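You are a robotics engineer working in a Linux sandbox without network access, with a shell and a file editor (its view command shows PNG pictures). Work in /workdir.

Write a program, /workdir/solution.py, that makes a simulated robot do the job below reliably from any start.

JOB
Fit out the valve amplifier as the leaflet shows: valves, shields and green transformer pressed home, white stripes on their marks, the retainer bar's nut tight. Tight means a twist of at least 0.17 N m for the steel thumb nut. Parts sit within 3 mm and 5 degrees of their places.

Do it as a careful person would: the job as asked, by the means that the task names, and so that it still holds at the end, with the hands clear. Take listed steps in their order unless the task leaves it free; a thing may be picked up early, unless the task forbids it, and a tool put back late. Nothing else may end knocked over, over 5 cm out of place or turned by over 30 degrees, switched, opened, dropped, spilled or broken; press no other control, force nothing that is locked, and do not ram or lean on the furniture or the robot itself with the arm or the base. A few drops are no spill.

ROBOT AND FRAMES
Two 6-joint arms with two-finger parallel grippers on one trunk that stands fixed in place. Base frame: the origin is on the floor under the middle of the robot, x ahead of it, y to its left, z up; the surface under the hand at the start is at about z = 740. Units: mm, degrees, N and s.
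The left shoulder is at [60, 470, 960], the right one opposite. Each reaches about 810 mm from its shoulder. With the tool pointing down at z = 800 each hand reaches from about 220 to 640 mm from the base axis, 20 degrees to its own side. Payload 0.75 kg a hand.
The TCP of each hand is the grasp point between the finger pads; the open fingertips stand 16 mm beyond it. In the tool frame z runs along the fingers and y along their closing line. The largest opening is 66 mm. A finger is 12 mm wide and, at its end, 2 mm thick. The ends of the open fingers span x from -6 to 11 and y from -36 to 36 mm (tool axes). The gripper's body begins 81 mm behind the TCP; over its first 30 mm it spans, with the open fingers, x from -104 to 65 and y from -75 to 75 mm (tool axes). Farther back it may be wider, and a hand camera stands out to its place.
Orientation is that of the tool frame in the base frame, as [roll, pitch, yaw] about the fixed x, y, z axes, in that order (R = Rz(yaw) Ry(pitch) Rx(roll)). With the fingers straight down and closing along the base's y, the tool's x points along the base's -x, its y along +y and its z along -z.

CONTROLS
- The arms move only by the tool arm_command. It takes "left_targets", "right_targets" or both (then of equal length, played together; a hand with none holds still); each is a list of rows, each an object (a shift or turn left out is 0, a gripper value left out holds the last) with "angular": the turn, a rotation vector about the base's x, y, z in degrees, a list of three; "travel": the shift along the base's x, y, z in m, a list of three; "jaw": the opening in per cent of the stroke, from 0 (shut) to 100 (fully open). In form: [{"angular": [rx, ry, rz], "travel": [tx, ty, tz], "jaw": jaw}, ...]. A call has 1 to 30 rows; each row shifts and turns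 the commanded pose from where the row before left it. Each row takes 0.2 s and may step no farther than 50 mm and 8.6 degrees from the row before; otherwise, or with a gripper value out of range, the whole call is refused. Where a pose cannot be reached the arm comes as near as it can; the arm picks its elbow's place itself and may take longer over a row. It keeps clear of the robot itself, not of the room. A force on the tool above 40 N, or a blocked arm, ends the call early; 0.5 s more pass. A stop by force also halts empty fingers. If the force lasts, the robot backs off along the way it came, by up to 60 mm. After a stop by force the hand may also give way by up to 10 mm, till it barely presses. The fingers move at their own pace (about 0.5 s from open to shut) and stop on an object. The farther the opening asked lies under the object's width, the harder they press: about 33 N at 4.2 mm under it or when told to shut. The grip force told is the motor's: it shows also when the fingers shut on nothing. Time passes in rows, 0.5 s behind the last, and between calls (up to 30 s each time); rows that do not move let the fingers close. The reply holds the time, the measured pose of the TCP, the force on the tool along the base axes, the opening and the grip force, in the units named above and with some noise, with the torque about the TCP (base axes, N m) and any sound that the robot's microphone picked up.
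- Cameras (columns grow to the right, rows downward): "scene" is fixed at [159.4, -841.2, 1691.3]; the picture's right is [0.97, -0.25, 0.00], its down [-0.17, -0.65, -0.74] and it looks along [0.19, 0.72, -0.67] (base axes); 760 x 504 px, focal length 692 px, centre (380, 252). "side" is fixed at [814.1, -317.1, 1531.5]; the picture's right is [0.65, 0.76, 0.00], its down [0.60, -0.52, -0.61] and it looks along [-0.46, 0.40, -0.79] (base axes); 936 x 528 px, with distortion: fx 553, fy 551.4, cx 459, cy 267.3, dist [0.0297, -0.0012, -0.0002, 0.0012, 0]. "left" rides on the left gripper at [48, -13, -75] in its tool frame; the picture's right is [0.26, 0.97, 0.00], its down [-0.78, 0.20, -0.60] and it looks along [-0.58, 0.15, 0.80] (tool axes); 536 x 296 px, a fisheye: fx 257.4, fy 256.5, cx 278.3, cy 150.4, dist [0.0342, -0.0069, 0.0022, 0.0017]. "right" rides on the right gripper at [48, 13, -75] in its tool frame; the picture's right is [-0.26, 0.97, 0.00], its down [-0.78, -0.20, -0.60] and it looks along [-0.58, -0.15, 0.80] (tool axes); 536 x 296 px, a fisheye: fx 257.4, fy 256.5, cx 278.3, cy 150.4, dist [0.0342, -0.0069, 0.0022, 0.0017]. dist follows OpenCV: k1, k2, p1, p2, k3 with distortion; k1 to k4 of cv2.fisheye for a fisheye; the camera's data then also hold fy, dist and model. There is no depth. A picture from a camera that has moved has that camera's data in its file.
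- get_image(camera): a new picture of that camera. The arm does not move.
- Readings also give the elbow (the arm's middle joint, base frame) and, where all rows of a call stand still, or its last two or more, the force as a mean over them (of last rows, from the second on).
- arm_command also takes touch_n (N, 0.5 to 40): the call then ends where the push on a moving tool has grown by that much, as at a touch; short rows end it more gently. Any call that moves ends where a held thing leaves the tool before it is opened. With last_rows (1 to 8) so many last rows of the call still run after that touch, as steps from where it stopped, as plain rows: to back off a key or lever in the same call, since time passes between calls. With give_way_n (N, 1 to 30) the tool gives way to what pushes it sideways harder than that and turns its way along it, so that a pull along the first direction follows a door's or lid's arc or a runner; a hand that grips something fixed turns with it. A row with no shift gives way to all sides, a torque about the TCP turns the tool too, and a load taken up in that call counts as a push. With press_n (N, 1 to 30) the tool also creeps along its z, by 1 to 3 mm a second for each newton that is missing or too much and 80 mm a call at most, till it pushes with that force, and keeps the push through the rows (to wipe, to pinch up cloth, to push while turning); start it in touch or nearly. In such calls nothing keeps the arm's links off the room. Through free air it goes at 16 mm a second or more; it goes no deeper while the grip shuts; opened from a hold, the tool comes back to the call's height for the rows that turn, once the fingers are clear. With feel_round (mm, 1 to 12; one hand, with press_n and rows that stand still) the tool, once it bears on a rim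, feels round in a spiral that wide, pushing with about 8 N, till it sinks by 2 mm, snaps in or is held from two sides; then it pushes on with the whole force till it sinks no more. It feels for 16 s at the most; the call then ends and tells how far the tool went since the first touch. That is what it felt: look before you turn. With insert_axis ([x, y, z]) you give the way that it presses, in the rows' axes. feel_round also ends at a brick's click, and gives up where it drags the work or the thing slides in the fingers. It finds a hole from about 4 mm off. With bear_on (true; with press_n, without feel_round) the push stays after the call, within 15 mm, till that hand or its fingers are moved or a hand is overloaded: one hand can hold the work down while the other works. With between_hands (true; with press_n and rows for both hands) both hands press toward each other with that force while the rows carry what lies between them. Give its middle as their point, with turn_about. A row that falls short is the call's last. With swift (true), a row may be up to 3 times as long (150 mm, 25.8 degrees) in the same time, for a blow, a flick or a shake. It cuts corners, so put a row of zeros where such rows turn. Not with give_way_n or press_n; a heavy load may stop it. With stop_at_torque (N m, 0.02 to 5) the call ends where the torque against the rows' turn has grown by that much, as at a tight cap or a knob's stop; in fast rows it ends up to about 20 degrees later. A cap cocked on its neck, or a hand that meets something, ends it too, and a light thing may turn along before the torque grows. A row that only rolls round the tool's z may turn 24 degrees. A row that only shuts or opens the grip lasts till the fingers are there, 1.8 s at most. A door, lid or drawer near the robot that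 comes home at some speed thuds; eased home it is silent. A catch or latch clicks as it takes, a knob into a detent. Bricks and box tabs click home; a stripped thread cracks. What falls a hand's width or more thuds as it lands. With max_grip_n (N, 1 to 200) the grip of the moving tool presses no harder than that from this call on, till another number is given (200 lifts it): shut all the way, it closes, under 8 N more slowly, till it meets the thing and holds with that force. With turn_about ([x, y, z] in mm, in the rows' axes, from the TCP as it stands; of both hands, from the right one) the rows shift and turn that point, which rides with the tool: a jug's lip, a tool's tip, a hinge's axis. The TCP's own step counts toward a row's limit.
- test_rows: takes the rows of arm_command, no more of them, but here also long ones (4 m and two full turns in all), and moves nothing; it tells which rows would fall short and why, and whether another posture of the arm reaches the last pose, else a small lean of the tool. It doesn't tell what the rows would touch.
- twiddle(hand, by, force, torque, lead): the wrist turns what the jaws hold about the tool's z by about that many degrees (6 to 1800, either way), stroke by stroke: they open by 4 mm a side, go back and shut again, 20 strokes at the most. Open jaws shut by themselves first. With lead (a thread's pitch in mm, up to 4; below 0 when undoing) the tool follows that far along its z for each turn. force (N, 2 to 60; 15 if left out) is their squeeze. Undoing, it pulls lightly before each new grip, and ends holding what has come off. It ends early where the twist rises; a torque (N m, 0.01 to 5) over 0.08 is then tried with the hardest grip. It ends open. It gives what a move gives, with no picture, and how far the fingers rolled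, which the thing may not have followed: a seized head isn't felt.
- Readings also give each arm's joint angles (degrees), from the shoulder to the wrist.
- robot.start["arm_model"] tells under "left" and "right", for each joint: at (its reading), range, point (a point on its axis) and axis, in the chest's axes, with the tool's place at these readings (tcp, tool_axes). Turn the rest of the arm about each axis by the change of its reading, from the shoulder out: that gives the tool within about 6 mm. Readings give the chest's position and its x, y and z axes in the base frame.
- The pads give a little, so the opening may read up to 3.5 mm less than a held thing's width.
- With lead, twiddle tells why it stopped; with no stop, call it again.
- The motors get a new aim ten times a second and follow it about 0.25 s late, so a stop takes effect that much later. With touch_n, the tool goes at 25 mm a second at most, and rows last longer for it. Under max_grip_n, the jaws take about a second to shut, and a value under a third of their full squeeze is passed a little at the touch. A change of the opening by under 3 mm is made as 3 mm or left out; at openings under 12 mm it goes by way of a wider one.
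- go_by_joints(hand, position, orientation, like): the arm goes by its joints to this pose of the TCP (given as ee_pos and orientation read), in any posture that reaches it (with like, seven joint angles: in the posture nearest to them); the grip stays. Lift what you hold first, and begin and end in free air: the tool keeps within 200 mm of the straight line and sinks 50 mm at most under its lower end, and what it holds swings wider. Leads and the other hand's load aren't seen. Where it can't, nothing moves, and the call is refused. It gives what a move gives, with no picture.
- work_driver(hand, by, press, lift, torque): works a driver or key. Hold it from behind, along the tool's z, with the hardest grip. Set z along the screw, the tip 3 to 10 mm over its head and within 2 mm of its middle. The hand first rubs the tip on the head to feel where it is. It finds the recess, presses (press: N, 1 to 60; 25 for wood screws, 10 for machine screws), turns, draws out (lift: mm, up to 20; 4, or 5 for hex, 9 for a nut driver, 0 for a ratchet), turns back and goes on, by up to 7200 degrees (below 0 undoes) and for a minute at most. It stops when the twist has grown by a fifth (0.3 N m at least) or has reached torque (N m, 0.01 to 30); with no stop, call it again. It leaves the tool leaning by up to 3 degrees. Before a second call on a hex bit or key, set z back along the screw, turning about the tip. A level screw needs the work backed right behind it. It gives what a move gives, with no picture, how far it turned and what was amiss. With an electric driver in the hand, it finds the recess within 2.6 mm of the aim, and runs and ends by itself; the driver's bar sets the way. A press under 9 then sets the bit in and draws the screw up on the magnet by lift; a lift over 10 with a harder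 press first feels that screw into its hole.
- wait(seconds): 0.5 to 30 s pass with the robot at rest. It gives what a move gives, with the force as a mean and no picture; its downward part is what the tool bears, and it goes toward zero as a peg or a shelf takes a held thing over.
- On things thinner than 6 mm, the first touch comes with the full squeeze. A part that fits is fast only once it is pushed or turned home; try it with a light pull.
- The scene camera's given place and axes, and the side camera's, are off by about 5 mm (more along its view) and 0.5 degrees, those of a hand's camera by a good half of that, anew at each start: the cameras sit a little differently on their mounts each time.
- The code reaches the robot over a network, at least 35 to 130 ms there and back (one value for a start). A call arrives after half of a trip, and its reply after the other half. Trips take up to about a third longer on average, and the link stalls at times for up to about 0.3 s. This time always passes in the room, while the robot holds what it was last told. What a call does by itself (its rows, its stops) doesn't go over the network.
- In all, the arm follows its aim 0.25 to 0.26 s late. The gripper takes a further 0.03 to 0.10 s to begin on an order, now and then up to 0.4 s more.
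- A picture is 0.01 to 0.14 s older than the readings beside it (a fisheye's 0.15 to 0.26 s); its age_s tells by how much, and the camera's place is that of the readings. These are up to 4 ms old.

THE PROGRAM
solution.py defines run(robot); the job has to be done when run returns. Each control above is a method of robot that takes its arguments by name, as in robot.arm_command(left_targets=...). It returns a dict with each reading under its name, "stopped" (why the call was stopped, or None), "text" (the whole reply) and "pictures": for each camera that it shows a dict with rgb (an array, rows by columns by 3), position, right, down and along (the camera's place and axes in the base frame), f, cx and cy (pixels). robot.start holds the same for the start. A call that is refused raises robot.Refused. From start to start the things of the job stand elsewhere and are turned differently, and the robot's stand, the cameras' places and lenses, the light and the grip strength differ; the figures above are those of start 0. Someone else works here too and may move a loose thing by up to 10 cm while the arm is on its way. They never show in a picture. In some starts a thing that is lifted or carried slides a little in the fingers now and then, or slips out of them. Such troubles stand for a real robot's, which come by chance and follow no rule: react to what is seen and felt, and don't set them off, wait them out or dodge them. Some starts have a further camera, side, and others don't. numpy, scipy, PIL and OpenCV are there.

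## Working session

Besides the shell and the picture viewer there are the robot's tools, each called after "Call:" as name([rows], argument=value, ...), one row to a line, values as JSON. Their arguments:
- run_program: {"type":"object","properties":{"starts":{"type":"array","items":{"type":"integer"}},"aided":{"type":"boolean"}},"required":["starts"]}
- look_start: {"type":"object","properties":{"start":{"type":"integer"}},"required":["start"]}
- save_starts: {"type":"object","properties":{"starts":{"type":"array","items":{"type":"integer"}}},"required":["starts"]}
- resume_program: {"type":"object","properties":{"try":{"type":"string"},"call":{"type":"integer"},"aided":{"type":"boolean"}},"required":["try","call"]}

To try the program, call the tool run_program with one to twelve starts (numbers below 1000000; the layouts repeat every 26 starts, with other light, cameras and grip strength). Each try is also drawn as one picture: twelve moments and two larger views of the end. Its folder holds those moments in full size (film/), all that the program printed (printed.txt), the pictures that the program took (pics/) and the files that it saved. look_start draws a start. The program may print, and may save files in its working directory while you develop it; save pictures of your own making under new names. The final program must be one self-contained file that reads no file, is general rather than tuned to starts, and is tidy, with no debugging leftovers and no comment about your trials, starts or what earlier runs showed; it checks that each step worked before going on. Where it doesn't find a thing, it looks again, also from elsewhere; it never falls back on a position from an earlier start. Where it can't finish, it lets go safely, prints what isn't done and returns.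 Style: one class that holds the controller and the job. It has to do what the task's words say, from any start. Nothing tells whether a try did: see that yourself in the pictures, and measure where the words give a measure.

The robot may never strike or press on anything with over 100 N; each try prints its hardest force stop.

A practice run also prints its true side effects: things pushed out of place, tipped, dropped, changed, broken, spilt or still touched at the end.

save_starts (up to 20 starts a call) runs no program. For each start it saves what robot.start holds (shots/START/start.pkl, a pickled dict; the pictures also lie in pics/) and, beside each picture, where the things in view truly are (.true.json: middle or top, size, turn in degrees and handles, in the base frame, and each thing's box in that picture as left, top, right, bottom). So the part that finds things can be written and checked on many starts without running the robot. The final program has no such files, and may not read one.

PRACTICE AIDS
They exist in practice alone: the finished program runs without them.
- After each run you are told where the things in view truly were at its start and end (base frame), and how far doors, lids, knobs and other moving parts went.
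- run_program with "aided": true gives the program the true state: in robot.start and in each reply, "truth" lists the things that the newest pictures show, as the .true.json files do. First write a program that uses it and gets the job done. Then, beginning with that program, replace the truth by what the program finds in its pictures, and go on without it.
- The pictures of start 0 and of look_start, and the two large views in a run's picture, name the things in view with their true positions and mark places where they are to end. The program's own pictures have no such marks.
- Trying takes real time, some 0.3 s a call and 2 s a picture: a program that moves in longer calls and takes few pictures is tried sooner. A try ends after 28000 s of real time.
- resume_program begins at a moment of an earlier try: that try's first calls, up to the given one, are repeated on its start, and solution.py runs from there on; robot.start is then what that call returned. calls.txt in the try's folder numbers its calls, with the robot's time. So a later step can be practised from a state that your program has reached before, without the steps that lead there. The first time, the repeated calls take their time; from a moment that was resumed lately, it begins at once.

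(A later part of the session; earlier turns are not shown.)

View /workdir/runs/002_start1/pics/000_scene.png

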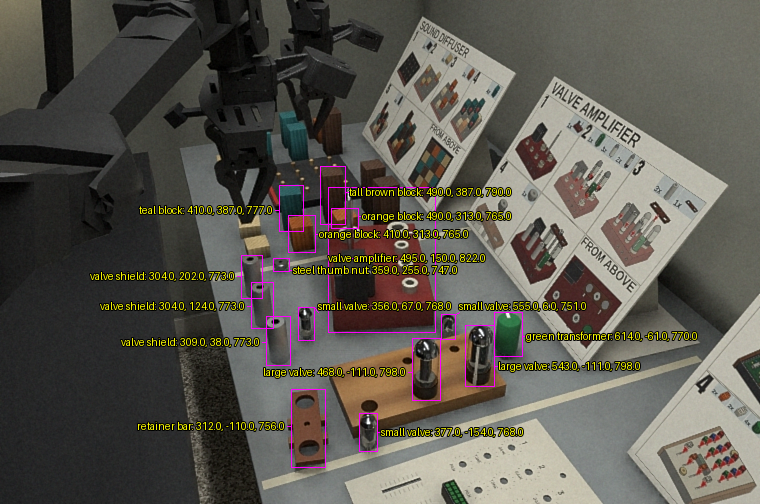

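```bash
cd /workdir; mkdir -p dev; cat > dev/survey.py <<'E'
import json,glob,pickle,numpy as np
for s in range(26):
    things={}
    for f in glob.glob(f'shots/{s}/pics/*.true.json'):
        for t in json.load(open(f))['things']:
            things[(t['name'],tuple(t['centre']))]=t
    st=pickle.load(open(f'shots/{s}/start.pkl','rb'))
    print('== start',s,{c:p['rgb'].shape[:2]+(round(p['f']),) for c,p in st['pictures'].items()}, st['pictures']['scene']['position'], st['left_ee_pos'],st['right_ee_pos'])
    for k,t in sorted(things.items()):
        if 'block' in t['name']: continue
        print('   ',t['name'],t['centre'],t['size'],t['yaw'],t['tilt'],t['foot_top_z'], {a:b for a,b in t.items() if a not in('name','centre','size','yaw','tilt','foot_top_z','box')} or '')
E
python3 dev/survey.py | head -230
```

```text
== start 0 {'scene': (504, 760, 692), 'right': (296, 536, 257), 'left': (296, 536, 257), 'side': (528, 936, 553)} [ 159.4 -841.2 1691.3] [326.7, 137.1, 1043.1] [307.3, -176.8, 1070.8]
    green transformer [393.0, -161.0, 781.0] [33.0, 33.0, 61.0] -65.0 0 [751.0, 812.0] 
    large valve [610.0, -66.0, 787.0] [33.0, 33.0, 95.0] -35.0 0 [740.0, 835.0] 
    large valve [622.0, -154.0, 787.0] [33.0, 33.0, 95.0] 85.0 0 [740.0, 835.0] 
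    retainer bar [317.0, -125.0, 756.0] [112.0, 34.0, 8.0] -80.0 0 [752.0, 760.0] 
    small valve [271.0, -24.0, 768.0] [21.0, 21.0, 56.0] -52.0 0 [740.0, 796.0] 
    small valve [561.0, -206.0, 768.0] [21.0, 21.0, 56.0] 65.0 0 [740.0, 796.0] 
    small valve [604.0, -13.0, 768.0] [21.0, 21.0, 56.0] -164.0 0 [740.0, 796.0] 
    steel thumb nut [263.0, 230.0, 747.0] [24.0, 24.0, 14.0] -92.0 0 [740.0, 754.0] 
    valve amplifier [461.0, 57.0, 822.0] [224.0, 150.0, 165.0] -93.0 0 [740.0, 905.0] 
    valve shield [309.0, 85.0, 773.0] [28.0, 28.0, 66.0] 87.0 0 [740.0, 806.0] 
    valve shield [326.0, 140.0, 773.0] [28.0, 28.0, 66.0] -177.0 0 [740.0, 806.0] 
    valve shield [342.0, 202.0, 773.0] [28.0, 28.0, 66.0] 31.0 0 [740.0, 806.0] 
    wooden rest [317.0, -125.0, 746.0] [48.0, 39.0, 12.0] 10.0 0 [740.0, 752.0] 
== start 1 {'scene': (504, 760, 650), 'right': (296, 536, 257), 'left': (296, 536, 257), 'side': (528, 936, 709)} [ 217.7 -652.5 1369.8] [418.5, 243.2, 1004.2] [282.4, -66.4, 1060.1]
    green transformer [614.0, -61.0, 770.0] [33.0, 33.0, 61.0] 165.0 0 [740.0, 801.0] 
    large valve [468.0, -111.0, 798.0] [33.0, 33.0, 95.0] -125.0 0 [751.0, 846.0] 
    large valve [543.0, -111.0, 798.0] [33.0, 33.0, 95.0] -40.0 0 [751.0, 846.0] 
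    retainer bar [312.0, -110.0, 756.0] [112.0, 34.0, 8.0] -100.0 0 [752.0, 760.0] 
    small valve [356.0, 67.0, 768.0] [21.0, 21.0, 56.0] 139.0 0 [740.0, 796.0] 
    small valve [377.0, -154.0, 768.0] [21.0, 21.0, 56.0] 110.0 0 [740.0, 796.0] 
    small valve [555.0, 6.0, 751.0] [21.0, 21.0, 56.0] -25.0 90 [737.0, 765.0] 
    steel thumb nut [359.0, 255.0, 747.0] [24.0, 24.0, 14.0] -136.0 0 [740.0, 754.0] 
    valve amplifier [495.0, 150.0, 822.0] [224.0, 150.0, 165.0] 76.0 0 [740.0, 905.0] 
    valve shield [304.0, 124.0, 773.0] [28.0, 28.0, 66.0] -176.0 0 [740.0, 806.0] 
    valve shield [304.0, 202.0, 773.0] [28.0, 28.0, 66.0] -27.0 0 [740.0, 806.0] 
    valve shield [309.0, 38.0, 773.0] [28.0, 28.0, 66.0] -170.0 0 [740.0, 806.0] 
== start 2 {'scene': (504, 760, 513), 'right': (296, 536, 257), 'left': (296, 536, 257), 'side': (528, 936, 709)} [ 811.5  462.5 1556.1] [448.6, 345.3, 1041.2] [350.1, -52.1, 1028.0]
    green transformer [559.0, 168.0, 770.0] [33.0, 33.0, 61.0] 176.0 0 [740.0, 801.0] 
    large valve [493.0, -62.0, 798.0] [33.0, 33.0, 95.0] -127.0 0 [751.0, 846.0] 
    large valve [568.0, -65.0, 798.0] [33.0, 33.0, 95.0] -42.0 0 [751.0, 846.0] 
    retainer bar [312.0, -29.0, 756.0] [112.0, 34.0, 8.0] -100.0 0 [752.0, 760.0] 
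    small valve [267.0, -33.0, 768.0] [21.0, 21.0, 56.0] -159.0 0 [740.0, 796.0] 
    small valve [294.0, 184.0, 768.0] [21.0, 21.0, 56.0] -124.0 0 [740.0, 796.0] 
    small valve [376.0, -21.0, 768.0] [21.0, 21.0, 56.0] 171.0 0 [740.0, 796.0] 
    steel thumb nut [427.0, 303.0, 747.0] [24.0, 24.0, 14.0] -64.0 0 [740.0, 754.0] 
    valve amplifier [445.0, 156.0, 822.0] [224.0, 150.0, 165.0] -89.0 0 [740.0, 905.0] 
    valve shield [273.0, 99.0, 773.0] [28.0, 28.0, 66.0] 140.0 0 [740.0, 806.0] 
    valve shield [325.0, 134.0, 773.0] [28.0, 28.0, 66.0] -92.0 0 [740.0, 806.0] 
    valve shield [607.0, 78.0, 773.0] [28.0, 28.0, 66.0] 80.0 0 [740.0, 806.0] 
== start 3 {'scene': (504, 760, 692), 'right': (296, 536, 257), 'left': (296, 536, 257), 'side': (528, 936, 709)} [ 238.1  752.6 1364.1] [309.9, 171.3, 1065.1] [341.1, -94.7, 1024.0]
    green transformer [656.0, -10.0, 770.0] [33.0, 33.0, 61.0] -88.0 0 [740.0, 801.0] 
    large valve [310.0, 113.0, 787.0] [33.0, 33.0, 95.0] -59.0 0 [740.0, 835.0] 
    large valve [341.0, -179.0, 787.0] [33.0, 33.0, 95.0] 89.0 0 [740.0, 835.0] 
    retainer bar [335.0, -82.0, 756.0] [112.0, 34.0, 8.0] -85.0 0 [752.0, 760.0] 
    small valve [640.0, 157.0, 782.0] [21.0, 21.0, 56.0] 90.0 0 [754.0, 810.0] 
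    small valve [651.0, -103.0, 768.0] [21.0, 21.0, 56.0] 14.0 0 [740.0, 796.0] 
    small valve [678.0, -163.0, 768.0] [21.0, 21.0, 56.0] 33.0 0 [740.0, 796.0] 
    steel thumb nut [635.0, 158.0, 747.0] [24.0, 24.0, 14.0] 36.0 0 [740.0, 754.0] 
    valve amplifier [502.0, 114.0, 822.0] [224.0, 150.0, 165.0] -89.0 0 [740.0, 905.0] 
    valve rack [518.0, -81.0, 751.0] [110.0, 210.0, 22.0] -90.0 0 [740.0, 762.0] 
    valve shield [348.0, 191.0, 773.0] [28.0, 28.0, 66.0] 162.0 0 [740.0, 806.0] 
    valve shield [363.0, 247.0, 773.0] [28.0, 28.0, 66.0] 140.0 0 [740.0, 806.0] 
    valve shield [370.0, 15.0, 773.0] [28.0, 28.0, 66.0] 42.0 0 [740.0, 806.0] 
    wooden rest [335.0, -82.0, 746.0] [48.0, 39.0, 12.0] 5.0 0 [740.0, 752.0] 
== start 4 {'scene': (504, 760, 684), 'right': (296, 536, 257), 'left': (296, 536, 257), 'side': (528, 936, 641)} [ 131.1 -657.9 1521.5] [333.8, 118.7, 1002.2] [262.5, -123.0, 1077.7]
    green transformer [390.0, -205.0, 781.0] [33.0, 33.0, 61.0] -69.0 0 [751.0, 812.0] 
    large valve [577.0, -50.0, 787.0] [33.0, 33.0, 95.0] -12.0 0 [740.0, 835.0] 
    large valve [623.0, -200.0, 787.0] [33.0, 33.0, 95.0] -35.0 0 [740.0, 835.0] 
    retainer bar [311.0, -213.0, 756.0] [112.0, 34.0, 8.0] -95.0 0 [752.0, 760.0] 
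    small valve [269.0, -30.0, 768.0] [21.0, 21.0, 56.0] 47.0 0 [740.0, 796.0] 
    small valve [323.0, -129.0, 750.0] [21.0, 21.0, 56.0] -164.0 90 [738.0, 763.0] 
    small valve [573.0, 5.0, 768.0] [21.0, 21.0, 56.0] -175.0 0 [740.0, 796.0] 
    steel thumb nut [285.0, -86.0, 747.0] [24.0, 24.0, 14.0] 180.0 0 [740.0, 754.0] 
    valve amplifier [443.0, 32.0, 822.0] [224.0, 150.0, 165.0] -89.0 0 [740.0, 905.0] 
    valve shield [306.0, 76.0, 773.0] [28.0, 28.0, 66.0] -37.0 0 [740.0, 806.0] 
    valve shield [318.0, 21.0, 773.0] [28.0, 28.0, 66.0] 84.0 0 [740.0, 806.0] 
    valve shield [338.0, -73.0, 773.0] [28.0, 28.0, 66.0] 17.0 0 [740.0, 806.0] 
== start 5 {'scene': (504, 760, 689), 'right': (296, 536, 257), 'left': (296, 536, 257), 'side': (528, 936, 709)} [ 207.3 -655.9 1539.2] [333.1, 119.9, 980.5] [270.6, -104.4, 1076.9]
    green transformer [393.0, -261.0, 781.0] [33.0, 33.0, 61.0] -65.0 0 [751.0, 812.0] 
    large valve [259.0, -131.0, 787.0] [33.0, 33.0, 95.0] -158.0 0 [740.0, 835.0] 
    large valve [321.0, -64.0, 787.0] [33.0, 33.0, 95.0] -115.0 0 [740.0, 835.0] 
    retainer bar [302.0, -235.0, 756.0] [112.0, 34.0, 8.0] -93.0 0 [752.0, 760.0] 
    small valve [345.0, -204.0, 768.0] [21.0, 21.0, 56.0] 36.0 0 [740.0, 796.0] 
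    small valve [355.0, -124.0, 782.0] [21.0, 21.0, 56.0] 151.0 0 [754.0, 810.0] 
    small valve [591.0, -159.0, 768.0] [21.0, 21.0, 56.0] -48.0 0 [740.0, 796.0] 
    steel thumb nut [351.0, -121.0, 747.0] [24.0, 24.0, 14.0] 106.0 0 [740.0, 754.0] 
    valve amplifier [471.0, -9.0, 822.0] [224.0, 150.0, 165.0] 88.0 0 [740.0, 905.0] 
    valve shield [275.0, 159.0, 773.0] [28.0, 28.0, 66.0] 63.0 0 [740.0, 806.0] 
    valve shield [278.0, -7.0, 773.0] [28.0, 28.0, 66.0] -10.0 0 [740.0, 806.0] 
    valve shield [330.0, 54.0, 773.0] [28.0, 28.0, 66.0] 132.0 0 [740.0, 806.0] 
== start 6 {'scene': (504, 760, 692), 'right': (296, 536, 257), 'left': (296, 536, 257), 'side': (528, 936, 622)} [  96.   746.7 1344.7] [343.7, 238.8, 1043.4] [352.1, -32.1, 978.1]
    green transformer [449.0, -80.0, 781.0] [33.0, 33.0, 61.0] -73.0 0 [751.0, 812.0] 
    large valve [313.0, 41.0, 787.0] [33.0, 33.0, 95.0] -3.0 0 [740.0, 835.0] 
    large valve [647.0, 65.0, 787.0] [33.0, 33.0, 95.0] 175.0 0 [740.0, 835.0] 
    retainer bar [341.0, -123.0, 756.0] [112.0, 34.0, 8.0] -88.0 0 [752.0, 760.0] 
    small valve [394.0, -23.0, 751.0] [21.0, 21.0, 56.0] 39.0 90 [736.0, 765.0] 
    small valve [406.0, -135.0, 750.0] [21.0, 21.0, 56.0] 92.0 90 [736.0, 765.0] 
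    small valve [611.0, -5.0, 750.0] [21.0, 21.0, 56.0] 80.0 90 [736.0, 765.0] 
    steel thumb nut [362.0, 26.0, 747.0] [24.0, 24.0, 14.0] 74.0 0 [740.0, 754.0] 
    valve amplifier [526.0, 155.0, 822.0] [224.0, 150.0, 165.0] -85.0 0 [740.0, 905.0] 
    valve rack [528.0, -61.0, 751.0] [110.0, 210.0, 22.0] -98.0 0 [740.0, 762.0] 
    valve shield [349.0, 184.0, 773.0] [28.0, 28.0, 66.0] 149.0 0 [740.0, 806.0] 
    valve shield [368.0, 260.0, 773.0] [28.0, 28.0, 66.0] 15.0 0 [740.0, 806.0] 
    valve shield [403.0, 75.0, 773.0] [28.0, 28.0, 66.0] 41.0 0 [740.0, 806.0] 
    wooden rest [341.0, -123.0, 746.0] [48.0, 39.0, 12.0] 2.0 0 [740.0, 752.0] 
== start 7 {'scene': (504, 760, 621), 'right': (296, 536, 257), 'left': (296, 536, 257), 'side': (528, 936, 562)} [ 180.8  657.5 1449.9] [296.2, 194.1, 1097.6] [346.8, -71.4, 1004.7]
    green transformer [383.0, -124.0, 781.0] [33.0, 33.0, 61.0] -63.0 0 [751.0, 812.0] 
    large valve [333.0, 33.0, 787.0] [33.0, 33.0, 95.0] 1.0 0 [740.0, 835.0] 
    large valve [611.0, -95.0, 787.0] [33.0, 33.0, 95.0] 159.0 0 [740.0, 835.0] 
    mixer faceplate [465.0, -275.0, 751.0] [170.0, 256.0, 23.0] -88.0 0 [740.0, 763.0] 
    retainer bar [290.0, -72.0, 756.0] [112.0, 34.0, 8.0] -93.0 0 [752.0, 760.0] 
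    small valve [286.0, 40.0, 768.0] [21.0, 21.0, 56.0] 45.0 0 [740.0, 796.0] 
    small valve [299.0, -174.0, 768.0] [21.0, 21.0, 56.0] -128.0 0 [740.0, 796.0] 
    small valve [321.0, 139.0, 768.0] [21.0, 21.0, 56.0] 172.0 0 [740.0, 796.0] 
    steel thumb nut [282.0, 16.0, 747.0] [24.0, 24.0, 14.0] 136.0 0 [740.0, 754.0] 
    valve amplifier [483.0, 169.0, 822.0] [224.0, 150.0, 165.0] 170.0 0 [740.0, 905.0] 
    valve rack [456.0, -91.0, 751.0] [110.0, 210.0, 22.0] -88.0 0 [740.0, 762.0] 
    valve shield [312.0, 264.0, 773.0] [28.0, 28.0, 66.0] 1.0 0 [740.0, 806.0] 
    valve shield [418.0, 15.0, 773.0] [28.0, 28.0, 66.0] 97.0 0 [740.0, 806.0] 
    valve shield [581.0, 10.0, 773.0] [28.0, 28.0, 66.0] -50.0 0 [740.0, 806.0] 
    wooden rest [290.0, -72.0, 746.0] [48.0, 39.0, 12.0] -3.0 0 [740.0, 752.0] 
== start 8 {'scene': (504, 760, 692), 'right': (296, 536, 257), 'left': (296, 536, 257), 'side': (528, 936, 709)} [ 816.1 -660.3 1839. ] [308.8, 172.7, 1056.5] [377.2, -181.0, 1012.5]
    green transformer [388.0, -162.0, 781.0] [33.0, 33.0, 61.0] -59.0 0 [751.0, 812.0] 
    large valve [462.0, -154.0, 798.0] [33.0, 33.0, 95.0] -119.0 0 [751.0, 846.0] 
    large valve [615.0, -150.0, 787.0] [33.0, 33.0, 95.0] -179.0 0 [740.0, 835.0] 
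    mixer faceplate [465.0, -325.0, 751.0] [170.0, 256.0, 23.0] -88.0 0 [740.0, 763.0] 
    retainer bar [299.0, -119.0, 756.0] [112.0, 34.0, 8.0] -102.0 0 [752.0, 760.0] 
    small valve [285.0, -219.0, 768.0] [21.0, 21.0, 56.0] 179.0 0 [740.0, 796.0] 
    small valve [298.0, -21.0, 768.0] [21.0, 21.0, 56.0] 35.0 0 [740.0, 796.0] 
    small valve [355.0, -26.0, 768.0] [21.0, 21.0, 56.0] 113.0 0 [740.0, 796.0] 
    steel thumb nut [312.0, 125.0, 747.0] [24.0, 24.0, 14.0] 171.0 0 [740.0, 754.0] 
    valve amplifier [519.0, 95.0, 822.0] [224.0, 150.0, 165.0] 73.0 0 [740.0, 905.0] 
    valve rack [459.0, -124.0, 751.0] [110.0, 210.0, 22.0] -84.0 0 [740.0, 762.0] 
    valve shield [283.0, 192.0, 773.0] [28.0, 28.0, 66.0] -162.0 0 [740.0, 806.0] 
    valve shield [353.0, 205.0, 773.0] [28.0, 28.0, 66.0] -162.0 0 [740.0, 806.0] 
    valve shield [373.0, 49.0, 773.0] [28.0, 28.0, 66.0] 68.0 0 [740.0, 806.0] 
    wooden rest [299.0, -119.0, 746.0] [48.0, 39.0, 12.0] -12.0 0 [740.0, 752.0] 
== start 9 {'scene': (504, 760, 692), 'right': (296, 536, 257), 'left': (296, 536, 257), 'side': (528, 936, 709)} [ 712.8 -779.6 1785.2] [404.1, 213.3, 1001.4] [325.0, -140.6, 1033.2]
    green transformer [571.0, 8.0, 770.0] [33.0, 33.0, 61.0] -96.0 0 [740.0, 801.0] 
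    large valve [476.0, -181.0, 798.0] [33.0, 33.0, 95.0] -126.0 0 [751.0, 846.0] 
    large valve [623.0, -115.0, 787.0] [33.0, 33.0, 95.0] 34.0 0 [740.0, 835.0] 
    retainer bar [315.0, -112.0, 756.0] [112.0, 34.0, 8.0] -94.0 0 [752.0, 760.0] 
    small valve [303.0, -184.0, 768.0] [21.0, 21.0, 56.0] 52.0 0 [740.0, 796.0] 
    small valve [358.0, -204.0, 768.0] [21.0, 21.0, 56.0] 61.0 0 [740.0, 796.0] 
    small valve [601.0, -60.0, 768.0] [21.0, 21.0, 56.0] 73.0 0 [740.0, 796.0] 
    steel thumb nut [323.0, -18.0, 747.0] [24.0, 24.0, 14.0] 93.0 0 [740.0, 754.0] 
    valve amplifier [451.0, 86.0, 822.0] [224.0, 150.0, 165.0] -93.0 0 [740.0, 905.0] 
    valve shield [271.0, 31.0, 773.0] [28.0, 28.0, 66.0] 7.0 0 [740.0, 806.0] 
    valve shield [312.0, 204.0, 773.0] [28.0, 28.0, 66.0] 92.0 0 [740.0, 806.0] 
    valve shield [324.0, 97.0, 773.0] [28.0, 28.0, 66.0] -55.0 0 [740.0, 806.0] 
== start 10 {'scene': (504, 760, 692), 'right': (296, 536, 257), 'left': (296, 536, 257), 'side': (528, 936, 709)} [ 403.1  513.3 1419.1] [347.2, 70.0, 998.9] [434.9, -366.5, 1042.4]
    green transformer [458.0, -338.0, 781.0] [33.0, 33.0, 61.0] -62.0 0 [751.0, 812.0] 
    large valve [631.0, -175.0, 787.0] [33.0, 33.0, 95.0] 78.0 0 [740.0, 835.0] 
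    large valve [676.0, -246.0, 787.0] [33.0, 33.0, 95.0] -70.0 0 [740.0, 835.0] 
    retainer bar [338.0, -291.0, 756.0] [112.0, 34.0, 8.0] -81.0 0 [752.0, 760.0] 
    small valve [371.0, -89.0, 768.0] [21.0, 21.0, 56.0] 80.0 0 [740.0, 796.0] 
    small valve [373.0, -201.0, 768.0] [21.0, 21.0, 56.0] -169.0 0 [740.0, 796.0] 
    small valve [395.0, -356.0, 768.0] [21.0, 21.0, 56.0] 85.0 0 [740.0, 796.0] 
    steel thumb nut [476.0, -170.0, 747.0] [24.0, 24.0, 14.0] -20.0 0 [740.0, 754.0] 
    valve amplifier [549.0, -38.0, 822.0] [224.0, 150.0, 165.0] -13.0 0 [740.0, 905.0] 
    valve shield [310.0, -26.0, 773.0] [28.0, 28.0, 66.0] 146.0 0 [740.0, 806.0] 
    valve shield [368.0, 19.0, 773.0] [28.0, 28.0, 66.0] 147.0 0 [740.0, 806.0] 
    valve shield [369.0, -39.0, 773.0] [28.0, 28.0, 66.0] -131.0 0 [740.0, 806.0] 
== start 11 {'scene': (504, 760, 692), 'right': (296, 536, 257), 'left': (296, 536, 257), 'side': (528, 936, 563)} [-369.7 -741.1 2051.4] [433.0, 289.3, 1022.1] [344.4, -80.6, 1025.1]
    green transformer [309.0, 54.0, 770.0] [33.0, 33.0, 61.0] 169.0 0 [740.0, 801.0] 
    large valve [366.0, 112.0, 787.0] [33.0, 33.0, 95.0] 5.0 0 [740.0, 835.0] 
    large valve [612.0, -150.0, 787.0] [33.0, 33.0, 95.0] -174.0 0 [740.0, 835.0] 
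    retainer bar [298.0, -82.0, 756.0] [112.0, 34.0, 8.0] -93.0 0 [752.0, 760.0] 
    small valve [267.0, 171.0, 768.0] [21.0, 21.0, 56.0] -71.0 0 [740.0, 796.0] 
    small valve [350.0, -53.0, 768.0] [21.0, 21.0, 56.0] -100.0 0 [740.0, 796.0] 
    small valve [630.0, -46.0, 768.0] [21.0, 21.0, 56.0] -50.0 0 [740.0, 796.0] 
    steel thumb nut [289.0, 101.0, 747.0] [24.0, 24.0, 14.0] -20.0 0 [740.0, 754.0] 
    valve amplifier [516.0, 127.0, 822.0] [224.0, 150.0, 165.0] -65.0 0 [740.0, 905.0] 
    valve shield [305.0, 256.0, 773.0] [28.0, 28.0, 66.0] -53.0 0 [740.0, 806.0] 
    valve shield [353.0, 165.0, 773.0] [28.0, 28.0, 66.0] -134.0 0 [740.0, 806.0] 
    valve shield [365.0, 220.0, 773.0] [28.0, 28.0, 66.0] -145.0 0 [740.0, 806.0] 
== start 12 {'scene': (504, 760, 692), 'right': (296, 536, 257), 'left': (296, 536, 257), 'side': (528, 936, 680)} [ 267.5  710.9 1405.6] [318.8, 153.7, 1052.4] [338.1, -105.5, 1022.8]
    green transformer [658.0, -82.0, 770.0] [33.0, 33.0, 61.0] 169.0 0 [740.0, 801.0] 
    large valve [581.0, -132.0, 798.0] [33.0, 33.0, 95.0] -44.0 0 [751.0, 846.0] 
    large valve [663.0, -22.0, 787.0] [33.0, 33.0, 95.0] -66.0 0 [740.0, 835.0] 
    retainer bar [333.0, -84.0, 756.0] [112.0, 34.0, 8.0] -90.0 0 [752.0, 760.0] 
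    small valve [318.0, 78.0, 768.0] [21.0, 21.0, 56.0] -133.0 0 [740.0, 796.0] 
    small valve [351.0, -169.0, 768.0] [21.0, 21.0, 56.0] 10.0 0 [740.0, 796.0] 
    small valve [379.0, 4.0, 768.0] [21.0, 21.0, 56.0] 139.0 0 [740.0, 796.0] 
    steel thumb nut [333.0, 19.0, 747.0] [24.0, 24.0, 14.0] 83.0 0 [740.0, 754.0] 
    valve amplifier [490.0, 116.0, 822.0] [224.0, 150.0, 165.0] -90.0 0 [740.0, 905.0] 
    valve rack [508.0, -97.0, 751.0] [110.0, 210.0, 22.0] -94.0 0 [740.0, 762.0] 
    valve shield [309.0, 165.0, 773.0] [28.0, 28.0, 66.0] 53.0 0 [740.0, 806.0] 
    valve shield [366.0, 150.0, 773.0] [28.0, 28.0, 66.0] 159.0 0 [740.0, 806.0] 
    valve shield [640.0, 79.0, 773.0] [28.0, 28.0, 66.0] -49.0 0 [740.0, 806.0] 
    wooden rest [333.0, -84.0, 746.0] [48.0, 39.0, 12.0] 0.0 0 [740.0, 752.0] 
== start 13 {'scene': (504, 760, 681), 'right': (296, 536, 257), 'left': (296, 536, 257), 'side': (528, 936, 709)} [ 189.   674.5 1395.7] [337.3, 109.0, 1019.4] [408.3, -233.5, 1027.1]
    green transformer [437.0, -224.0, 781.0] [33.0, 33.0, 61.0] -66.0 0 [751.0, 812.0] 
    large valve [308.0, -193.0, 787.0] [33.0, 33.0, 95.0] 169.0 0 [740.0, 835.0] 
    large valve [587.0, -227.0, 798.0] [33.0, 33.0, 95.0] -41.0 0 [751.0, 846.0] 
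    retainer bar [363.0, -177.0, 756.0] [112.0, 34.0, 8.0] -84.0 0 [752.0, 760.0] 
    small valve [301.0, -115.0, 768.0] [21.0, 21.0, 56.0] 108.0 0 [740.0, 796.0] 
    small valve [340.0, -88.0, 768.0] [21.0, 21.0, 56.0] -109.0 0 [740.0, 796.0] 
    small valve [640.0, -214.0, 768.0] [21.0, 21.0, 56.0] -173.0 0 [740.0, 796.0] 
    steel thumb nut [430.0, 161.0, 747.0] [24.0, 24.0, 14.0] 93.0 0 [740.0, 754.0] 
    valve amplifier [510.0, 13.0, 822.0] [224.0, 150.0, 165.0] -86.0 0 [740.0, 905.0] 
    valve rack [512.0, -196.0, 751.0] [110.0, 210.0, 22.0] -91.0 0 [740.0, 762.0] 
    valve shield [326.0, 175.0, 773.0] [28.0, 28.0, 66.0] -114.0 0 [740.0, 806.0] 
    valve shield [365.0, 108.0, 773.0] [28.0, 28.0, 66.0] 118.0 0 [740.0, 806.0] 
    valve shield [380.0, 14.0, 773.0] [28.0, 28.0, 66.0] 105.0 0 [740.0, 806.0] 
    wooden rest [363.0, -177.0, 746.0] [48.0, 39.0, 12.0] 6.0 0 [740.0, 752.0] 
== start 14 {'scene': (504, 760, 623), 'right': (296, 536, 257), 'left': (296, 536, 257), 'side': (528, 936, 709)} [ 670.5  480.7 1512.5] [337.6, 108.4, 1021.0] [361.5, -210.7, 1038.6]
    green transformer [452.0, -203.0, 781.0] [33.0, 33.0, 61.0] -65.0 0 [751.0, 812.0] 
    large valve [632.0, -48.0, 787.0] [33.0, 33.0, 95.0] 1.0 0 [740.0, 835.0] 
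    large valve [679.0, -233.0, 787.0] [33.0, 33.0, 95.0] -167.0 0 [740.0, 835.0] 
    retainer bar [354.0, -114.0, 756.0] [112.0, 34.0, 8.0] -109.0 0 [752.0, 760.0] 
    small valve [357.0, -44.0, 768.0] [21.0, 21.0, 56.0] 24.0 0 [740.0, 796.0] 
    small valve [389.0, -169.0, 750.0] [21.0, 21.0, 56.0] -113.0 90 [736.0, 765.0] 
    small valve [527.0, -255.0, 768.0] [21.0, 21.0, 56.0] 62.0 0 [740.0, 796.0] 
    steel thumb nut [319.0, -305.0, 747.0] [24.0, 24.0, 14.0] 27.0 0 [740.0, 754.0] 
    valve amplifier [511.0, 34.0, 822.0] [224.0, 150.0, 165.0] -82.0 0 [740.0, 905.0] 
    valve shield [342.0, 152.0, 773.0] [28.0, 28.0, 66.0] -151.0 0 [740.0, 806.0] 
    valve shield [344.0, 10.0, 773.0] [28.0, 28.0, 66.0] -109.0 0 [740.0, 806.0] 
    valve shield [363.0, 81.0, 773.0] [28.0, 28.0, 66.0] 48.0 0 [740.0, 806.0] 
    wooden rest [354.0, -114.0, 746.0] [48.0, 39.0, 12.0] -19.0 0 [740.0, 752.0] 
== start 15 {'scene': (504, 760, 692), 'right': (296, 536, 257), 'left': (296, 536, 257), 'side': (528, 936, 709)} [ 184.8 -772.5 1489.4] [347.8, 64.0, 980.0] [308.2, -173.9, 1075.2]
    green transformer [427.0, -178.0, 770.0] [33.0, 33.0, 61.0] 164.0 0 [740.0, 801.0] 
    large valve [530.0, -165.0, 787.0] [33.0, 33.0, 95.0] 105.0 0 [740.0, 835.0] 
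    large valve [661.0, -315.0, 787.0] [33.0, 33.0, 95.0] -13.0 0 [740.0, 835.0] 
    retainer bar [341.0, -229.0, 756.0] [112.0, 34.0, 8.0] -97.0 0 [752.0, 760.0] 
    small valve [311.0, -224.0, 768.0] [21.0, 21.0, 56.0] -75.0 0 [740.0, 796.0] 
    small valve [382.0, -224.0, 750.0] [21.0, 21.0, 56.0] 128.0 90 [736.0, 765.0] 
    small valve [596.0, -355.0, 768.0] [21.0, 21.0, 56.0] 103.0 0 [740.0, 796.0] 
    steel thumb nut [350.0, -102.0, 747.0] [24.0, 24.0, 14.0] -91.0 0 [740.0, 754.0] 
    valve amplifier [571.0, -12.0, 822.0] [224.0, 150.0, 165.0] -174.0 0 [740.0, 905.0] 
    valve shield [350.0, 32.0, 773.0] [28.0, 28.0, 66.0] -131.0 0 [740.0, 806.0] 
    valve shield [404.0, -89.0, 773.0] [28.0, 28.0, 66.0] -117.0 0 [740.0, 806.0] 
    valve shield [625.0, -143.0, 773.0] [28.0, 28.0, 66.0] -33.0 0 [740.0, 806.0] 
== start 16 {'scene': (504, 760, 692), 'right': (296, 536, 257), 'left': (296, 536, 257), 'side': (528, 936, 709)} [-116.6 -532.  1899.4] [338.1, 104.9, 1048.9] [322.9, -144.6, 1003.9]
    green transformer [321.0, 102.0, 770.0] [33.0, 33.0, 61.0] 35.0 0 [740.0, 801.0] 
    large valve [585.0, -235.0, 798.0] [33.0, 33.0, 95.0] -39.0 0 [751.0, 846.0] 
    large valve [679.0, -112.0, 787.0] [33.0, 33.0, 95.0] -72.0 0 [740.0, 835.0] 
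    retainer bar [335.0, -151.0, 756.0] [112.0, 34.0, 8.0] -91.0 0 [752.0, 760.0] 
    small valve [304.0, -79.0, 768.0] [21.0, 21.0, 56.0] -124.0 0 [740.0, 796.0] Traceback (most recent call last):
  File "/workdir/dev/survey.py", line 11, in <module>
    print('   ',t['name'],t['centre'],t['size'],t['yaw'],t['tilt'],t['foot_top_z'], {a:b for a,b in t.items() if a not in('name','centre','size','yaw','tilt','foot_top_z','box')} or '')
    ~~~~~^^^^^^^^^^^^^^^^^^^^^^^^^^^^^^^^^^^^^^^^^^^^^^^^^^^^^^^^^^^^^^^^^^^^^^^^^^^^^^^^^^^^^^^^^^^^^^^^^^^^^^^^^^^^^^^^^^^^^^^^^^^^^^^^^^^^^^^^^^^^^^^^^^^^^^^^^^^^^^^^^^^^^^^^^^^^^^^^
BrokenPipeError: [Errno 32] Broken pipe
```

```bash
cd /workdir; python3 dev/survey.py > dev/survey.txt; awk '/== start 16/,0' dev/survey.txt | grep -v "wooden rest" | sed -e 's/\[[0-9.]*, [0-9.]*, [0-9.]*\] \(-\?[0-9]*\.0 [0-9]* \[\)/\1/' -e 's/\.0//g' | cut -c1-150; grep -c "side" dev/survey.txt
```

```text
== start 16 {'scene': (504, 760, 692), 'right': (296, 536, 257), 'left': (296, 536, 257), 'side': (528, 936, 709)} [-116.6 -532.  1899.4] [338.1, 104.
    green transformer [321, 102, 770] 35 0 [740, 801] 
    large valve [585, -235, 798] -39 0 [751, 846] 
    large valve [679, -112, 787] -72 0 [740, 835] 
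    retainer bar [335, -151, 756] -91 0 [752, 760] 
    small valve [304, -79, 768] -124 0 [740, 796] 
    small valve [382, -96, 768] -56 0 [740, 796] 
    small valve [682, -213, 768] 58 0 [740, 796] 
    steel thumb nut [375, 28, 747] 131 0 [740, 754] 
    valve amplifier [558, 61, 822] -176 0 [740, 905] 
    valve rack [509, -206, 751] -89 0 [740, 762] 
    valve shield [318, 216, 773] -62 0 [740, 806] 
    valve shield [324, 27, 773] -68 0 [740, 806] 
    valve shield [400, 147, 773] -53 0 [740, 806] 
== start 17 {'scene': (504, 760, 678), 'right': (296, 536, 257), 'left': (296, 536, 257), 'side': (528, 936, 583)} [ 149.9 -648.1 1507.8] [322.5, 146.
    green transformer [257, -64, 770] -90 0 [740, 801] 
    large valve [441, -33, 787] 54 0 [740, 835] 
    large valve [458, -164, 798] -121 0 [751, 846] 
    retainer bar [307, -128, 756] -90 0 [752, 760] 
    small valve [276, -202, 768] 148 0 [740, 796] 
    small valve [530, -227, 752] 7 84 [735, 770] 
    small valve [582, -27, 768] 15 0 [740, 796] 
    steel thumb nut [305, -35, 747] -117 0 [740, 754] 
    valve amplifier [473, 109, 822] -174 0 [740, 905] 
    valve shield [287, 90, 773] 113 0 [740, 806] 
    valve shield [298, 24, 773] 148 0 [740, 806] 
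    valve shield [314, 158, 773] 152 0 [740, 806] 
== start 18 {'scene': (504, 760, 531), 'right': (296, 536, 257), 'left': (296, 536, 257), 'side': (528, 936, 709)} [ 743.5 -252.7 1574.7] [391.6, 266.
    green transformer [257, 25, 770] 86 0 [740, 801] 
    large valve [543, -61, 798] -40 0 [751, 846] 
    large valve [622, 44, 787] -12 0 [740, 835] 
    retainer bar [307, -29, 756] -83 0 [752, 760] 
    small valve [300, 294, 768] -100 0 [740, 796] 
    small valve [338, 37, 750] 60 90 [736, 765] 
    small valve [608, -51, 768] 104 0 [740, 796] 
    steel thumb nut [289, 153, 747] 11 0 [740, 754] 
    valve amplifier [436, 163, 822] -88 0 [740, 905] 
    valve shield [472, 313, 773] -85 0 [740, 806] 
    valve shield [559, 58, 773] 106 0 [740, 806] 
    valve shield [562, 206, 773] 44 0 [740, 806] 
== start 19 {'scene': (504, 760, 692), 'right': (296, 536, 257), 'left': (296, 536, 257), 'side': (528, 936, 709)} [ 258.   569.1 1432.5] [279.8, 76.2
    green transformer [615, -231, 770] 151 0 [740, 801] 
    large valve [460, -248, 798] -125 0 [751, 846] 
    large valve [565, -123, 787] 136 0 [740, 835] 
    mixer faceplate [465, -425, 751] -88 0 [740, 763] 
    retainer bar [291, -217, 756] -75 0 [752, 760] 
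    small valve [319, -15, 768] -151 0 [740, 796] 
    small valve [329, -108, 768] 166 0 [740, 796] 
    small valve [421, -309, 768] 96 0 [740, 796] 
    steel thumb nut [275, -90, 747] 52 0 [740, 754] 
    valve amplifier [440, -34, 822] -90 0 [740, 905] 
    valve rack [460, -218, 751] -90 0 [740, 762] 
    valve shield [296, 102, 773] 89 0 [740, 806] 
    valve shield [302, 45, 773] 136 0 [740, 806] 
    valve shield [584, 0, 773] 125 0 [740, 806] 
== start 20 {'scene': (504, 760, 640), 'right': (296, 536, 257), 'left': (296, 536, 257), 'side': (528, 936, 593)} [ 196.   523.2 1569.6] [273.3, 98.2
    green transformer [391, -157, 781] -67 0 [751, 812] 
    large valve [541, -162, 798] -42 0 [751, 846] 
    large valve [595, -19, 787] 80 0 [740, 835] 
    mixer faceplate [465, -325, 751] -88 0 [740, 763] 
    retainer bar [301, -131, 756] -70 0 [752, 760] 
    small valve [309, 203, 768] -17 0 [740, 796] 
    small valve [609, -123, 768] 7 0 [740, 796] 
    small valve [614, -188, 768] -179 0 [740, 796] 
    steel thumb nut [320, 15, 747] -46 0 [740, 754] 
    valve amplifier [450, 81, 822] -94 0 [740, 905] 
    valve rack [467, -130, 751] -92 0 [740, 762] 
    valve shield [269, 155, 773] -100 0 [740, 806] 
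    valve shield [302, 106, 773] -89 0 [740, 806] 
    valve shield [581, 160, 773] 138 0 [740, 806] 
== start 21 {'scene': (504, 760, 692), 'right': (296, 536, 257), 'left': (296, 536, 257), 'side': (528, 936, 709)} [ 148.   707.3 1332.8] [262.3, 123.
    green transformer [395, -164, 781] -68 0 [751, 812] 
    large valve [580, -20, 787] -89 0 [740, 835] 
    large valve [630, -134, 787] 176 0 [740, 835] 
    retainer bar [302, -141, 756] -96 0 [752, 760] 
    small valve [252, -8, 768] 44 0 [740, 796] 
    small valve [337, -113, 768] 98 0 [740, 796] 
    small valve [553, 46, 768] 109 0 [740, 796] 
    steel thumb nut [313, -27, 747] -165 0 [740, 754] 
    valve amplifier [440, 66, 822] -90 0 [740, 905] 
    valve rack [471, -137, 751] -93 0 [740, 762] 
    valve shield [289, 191, 773] 68 0 [740, 806] 
    valve shield [308, 77, 773] 39 0 [740, 806] 
    valve shield [313, 140, 773] -4 0 [740, 806] 
== start 22 {'scene': (504, 760, 619), 'right': (296, 536, 257), 'left': (296, 536, 257), 'side': (528, 936, 623)} [ 206.8  696.2 1505.4] [396.2, 276.
    green transformer [616, 12, 770] -109 0 [740, 801] 
    large valve [465, -93, 798] -124 0 [751, 846] 
    large valve [628, -64, 787] 20 0 [740, 835] 
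    retainer bar [312, -36, 756] -88 0 [752, 760] 
    small valve [271, -12, 768] 25 0 [740, 796] 
    small valve [547, 155, 768] -38 0 [740, 796] 
    small valve [570, 113, 768] -148 0 [740, 796] 
    steel thumb nut [274, 214, 747] -35 0 [740, 754] 
    valve amplifier [440, 166, 822] -90 0 [740, 905] 
    valve shield [291, 134, 773] -177 0 [740, 806] 
    valve shield [302, 305, 773] 119 0 [740, 806] 
    valve shield [330, 78, 773] -92 0 [740, 806] 
== start 23 {'scene': (504, 760, 669), 'right': (296, 536, 257), 'left': (296, 536, 257), 'side': (528, 936, 709)} [ 220.6 -691.2 1373.3] [391.9, 144.
    green transformer [386, -179, 781] -59 0 [751, 812] 
    large valve [550, 15, 787] 163 0 [740, 835] 
    large valve [609, -113, 787] -11 0 [740, 835] 
    retainer bar [299, -141, 756] -82 0 [752, 760] 
    small valve [330, 62, 768] -79 0 [740, 796] 
    small valve [602, -195, 768] 12 0 [740, 796] 
    small valve [607, -40, 768] 76 0 [740, 796] 
    steel thumb nut [256, 68, 747] 164 0 [740, 754] 
    valve amplifier [440, 66, 822] -90 0 [740, 905] 
    valve shield [290, 198, 773] 144 0 [740, 806] 
    valve shield [298, 10, 773] 13 0 [740, 806] 
    valve shield [312, 114, 773] 95 0 [740, 806] 
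== start 24 {'scene': (504, 760, 692), 'right': (296, 536, 257), 'left': (296, 536, 257), 'side': (528, 936, 580)} [-137.5 -453.4 1873.7] [337.2, 105.
    green transformer [443, -211, 781] -65 0 [751, 812] 
    large valve [675, -244, 787] -16 0 [740, 835] 
    large valve [675, -140, 787] 60 0 [740, 835] 
    retainer bar [360, -166, 756] -85 0 [752, 760] 
    small valve [311, 88, 768] -76 0 [740, 796] 
    small valve [365, -253, 768] -137 0 [740, 796] 
    small valve [592, -253, 768] -164 0 [740, 796] 
    steel thumb nut [381, -5, 747] -158 0 [740, 754] 
    valve amplifier [553, 23, 822] -97 0 [740, 905] 
    valve shield [380, 159, 773] 103 0 [740, 806] 
    valve shield [409, 92, 773] 87 0 [740, 806] 
    valve shield [426, 27, 773] -3 0 [740, 806] 
== start 25 {'scene': (504, 760, 666), 'right': (296, 536, 257), 'left': (296, 536, 257), 'side': (528, 936, 709)} [ 224.2 -609.4 1535. ] [346.5, 74.3
    green transformer [430, -228, 781] -67 0 [751, 812] 
    large valve [635, -49, 787] -44 0 [740, 835] 
    large valve [677, -219, 787] -96 0 [740, 835] 
    retainer bar [357, -178, 756] -90 0 [752, 760] 
    small valve [310, -112, 768] 40 0 [740, 796] 
    small valve [317, -188, 768] -69 0 [740, 796] 
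    small valve [378, -84, 768] 80 0 [740, 796] 
    steel thumb nut [374, 36, 747] -167 0 [740, 754] 
    valve amplifier [506, 8, 822] -95 0 [740, 905] 
    valve shield [342, 104, 773] -96 0 [740, 806] 
    valve shield [370, 158, 773] -149 0 [740, 806] 
    valve shield [380, -15, 773] -83 0 [740, 806] 
26
```

```bash
cd /workdir; python3 -c "
from PIL import Image
im=Image.open('shots/1/pics/000_scene.png').crop((440,60,740,370)).resize((1200,1240),Image.LANCZOS); im.save('dev/v1.png')
im=Image.open('shots/1/pics/000_scene.png').crop((220,190,560,480)).resize((1360,1160),Image.LANCZOS); im.save('dev/v2.png')
"
```

```text
(no output)
```

View /workdir/dev/v1.png

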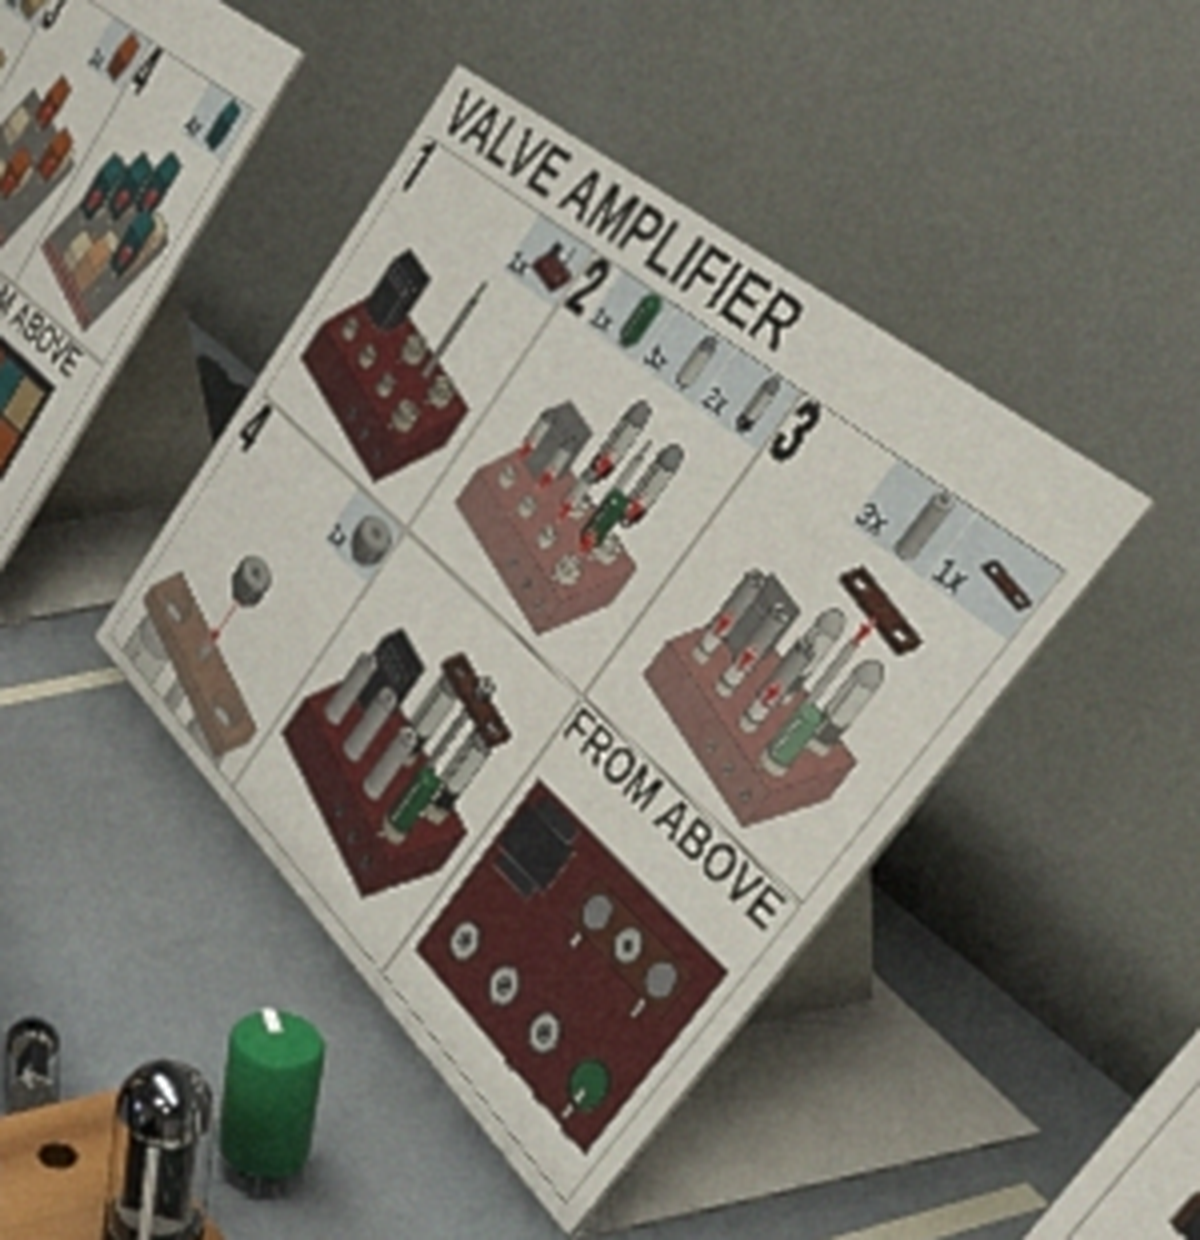

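View /workdir/dev/v2.png

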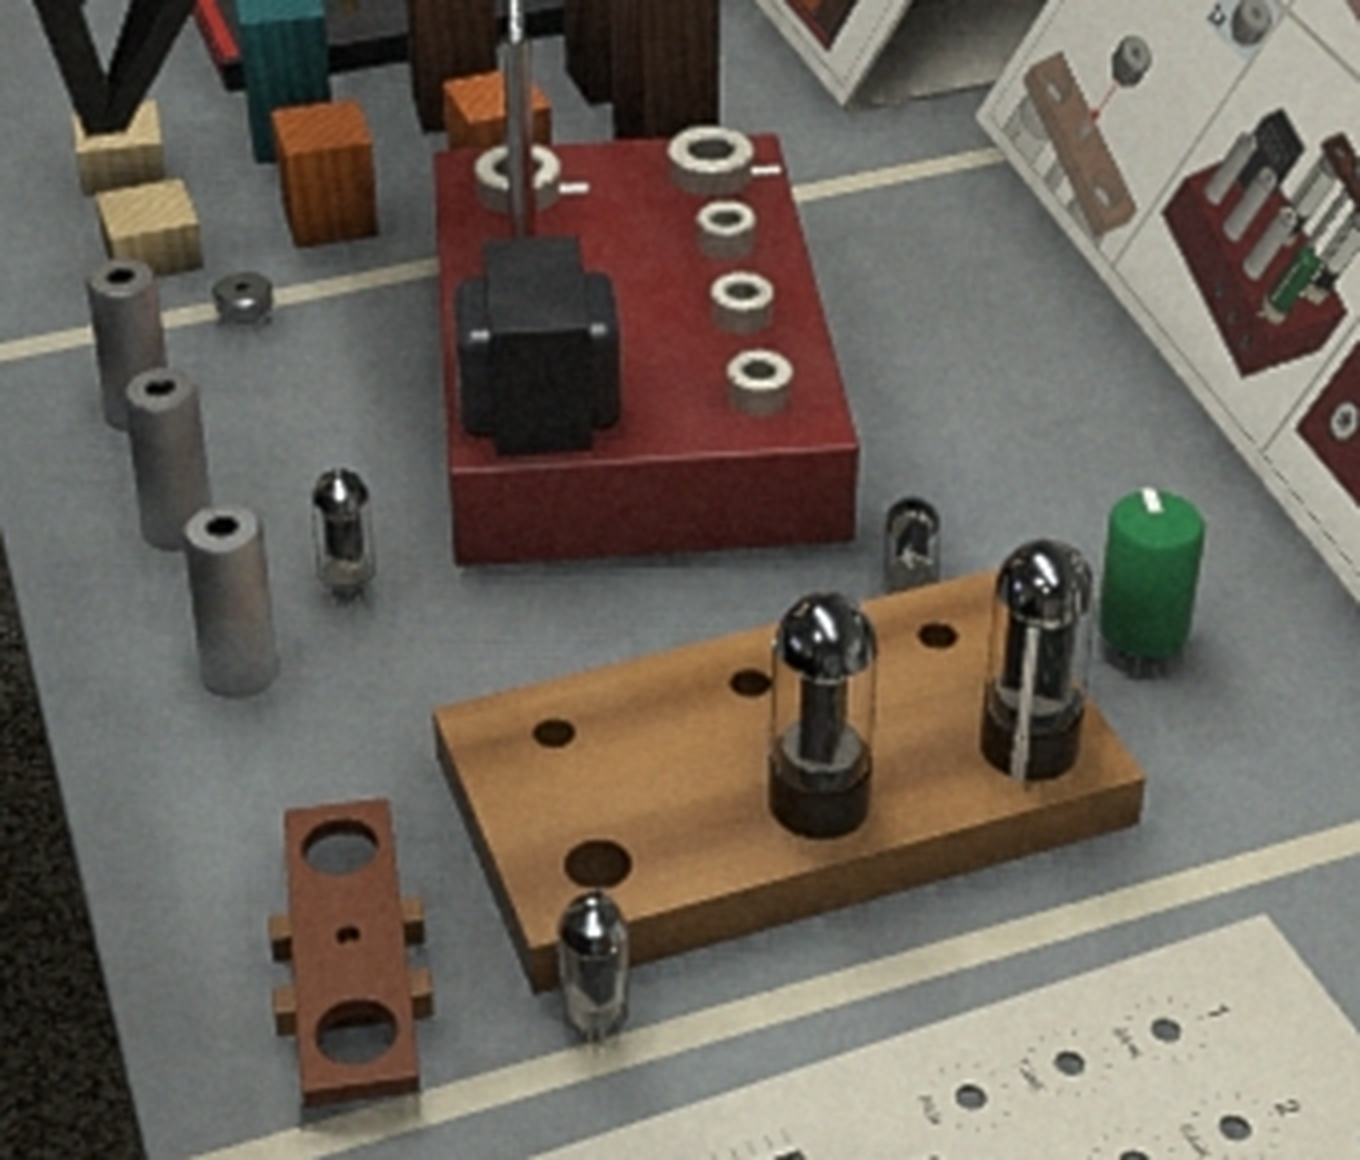

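```bash
cd /workdir; pip list 2>/dev/null | head -40; cat > dev/mont.py <<'E'
import sys
from PIL import Image, ImageDraw
def mont(files,out,cols,scale=1.0,labels=None):
    ims=[Image.open(f).convert('RGB') if isinstance(f,str) else Image.fromarray(f) for f in files]
    w=int(max(i.width for i in ims)*scale);h=int(max(i.height for i in ims)*scale)
    rows=(len(ims)+cols-1)//cols
    M=Image.new('RGB',(w*cols,h*rows))
    for k,i in enumerate(ims):
        i=i.resize((int(i.width*scale),int(i.height*scale)),Image.LANCZOS)
        ImageDraw.Draw(i).text((3,3),str(labels[k]) if labels else str(k),fill=(255,255,0))
        M.paste(i,((k%cols)*w,(k//cols)*h))
    M.save(out)
if __name__=='__main__':
    mont(sys.argv[4:],sys.argv[1],int(sys.argv[2]),float(sys.argv[3]),[f.split('/')[-1] for f in sys.argv[4:]])
E
python3 -c "
import sys; sys.path.insert(0,'dev')
from mont import mont
mont([f'shots/{s}/pics/000_scene.png' for s in range(2,14)],'dev/v1.png',3,0.8,list(range(2,14)))
mont([f'shots/{s}/pics/000_right.png' for s in range(2,14)],'dev/v2.png',3,1,list(range(2,14)))
"
```

```text
(no output)
```

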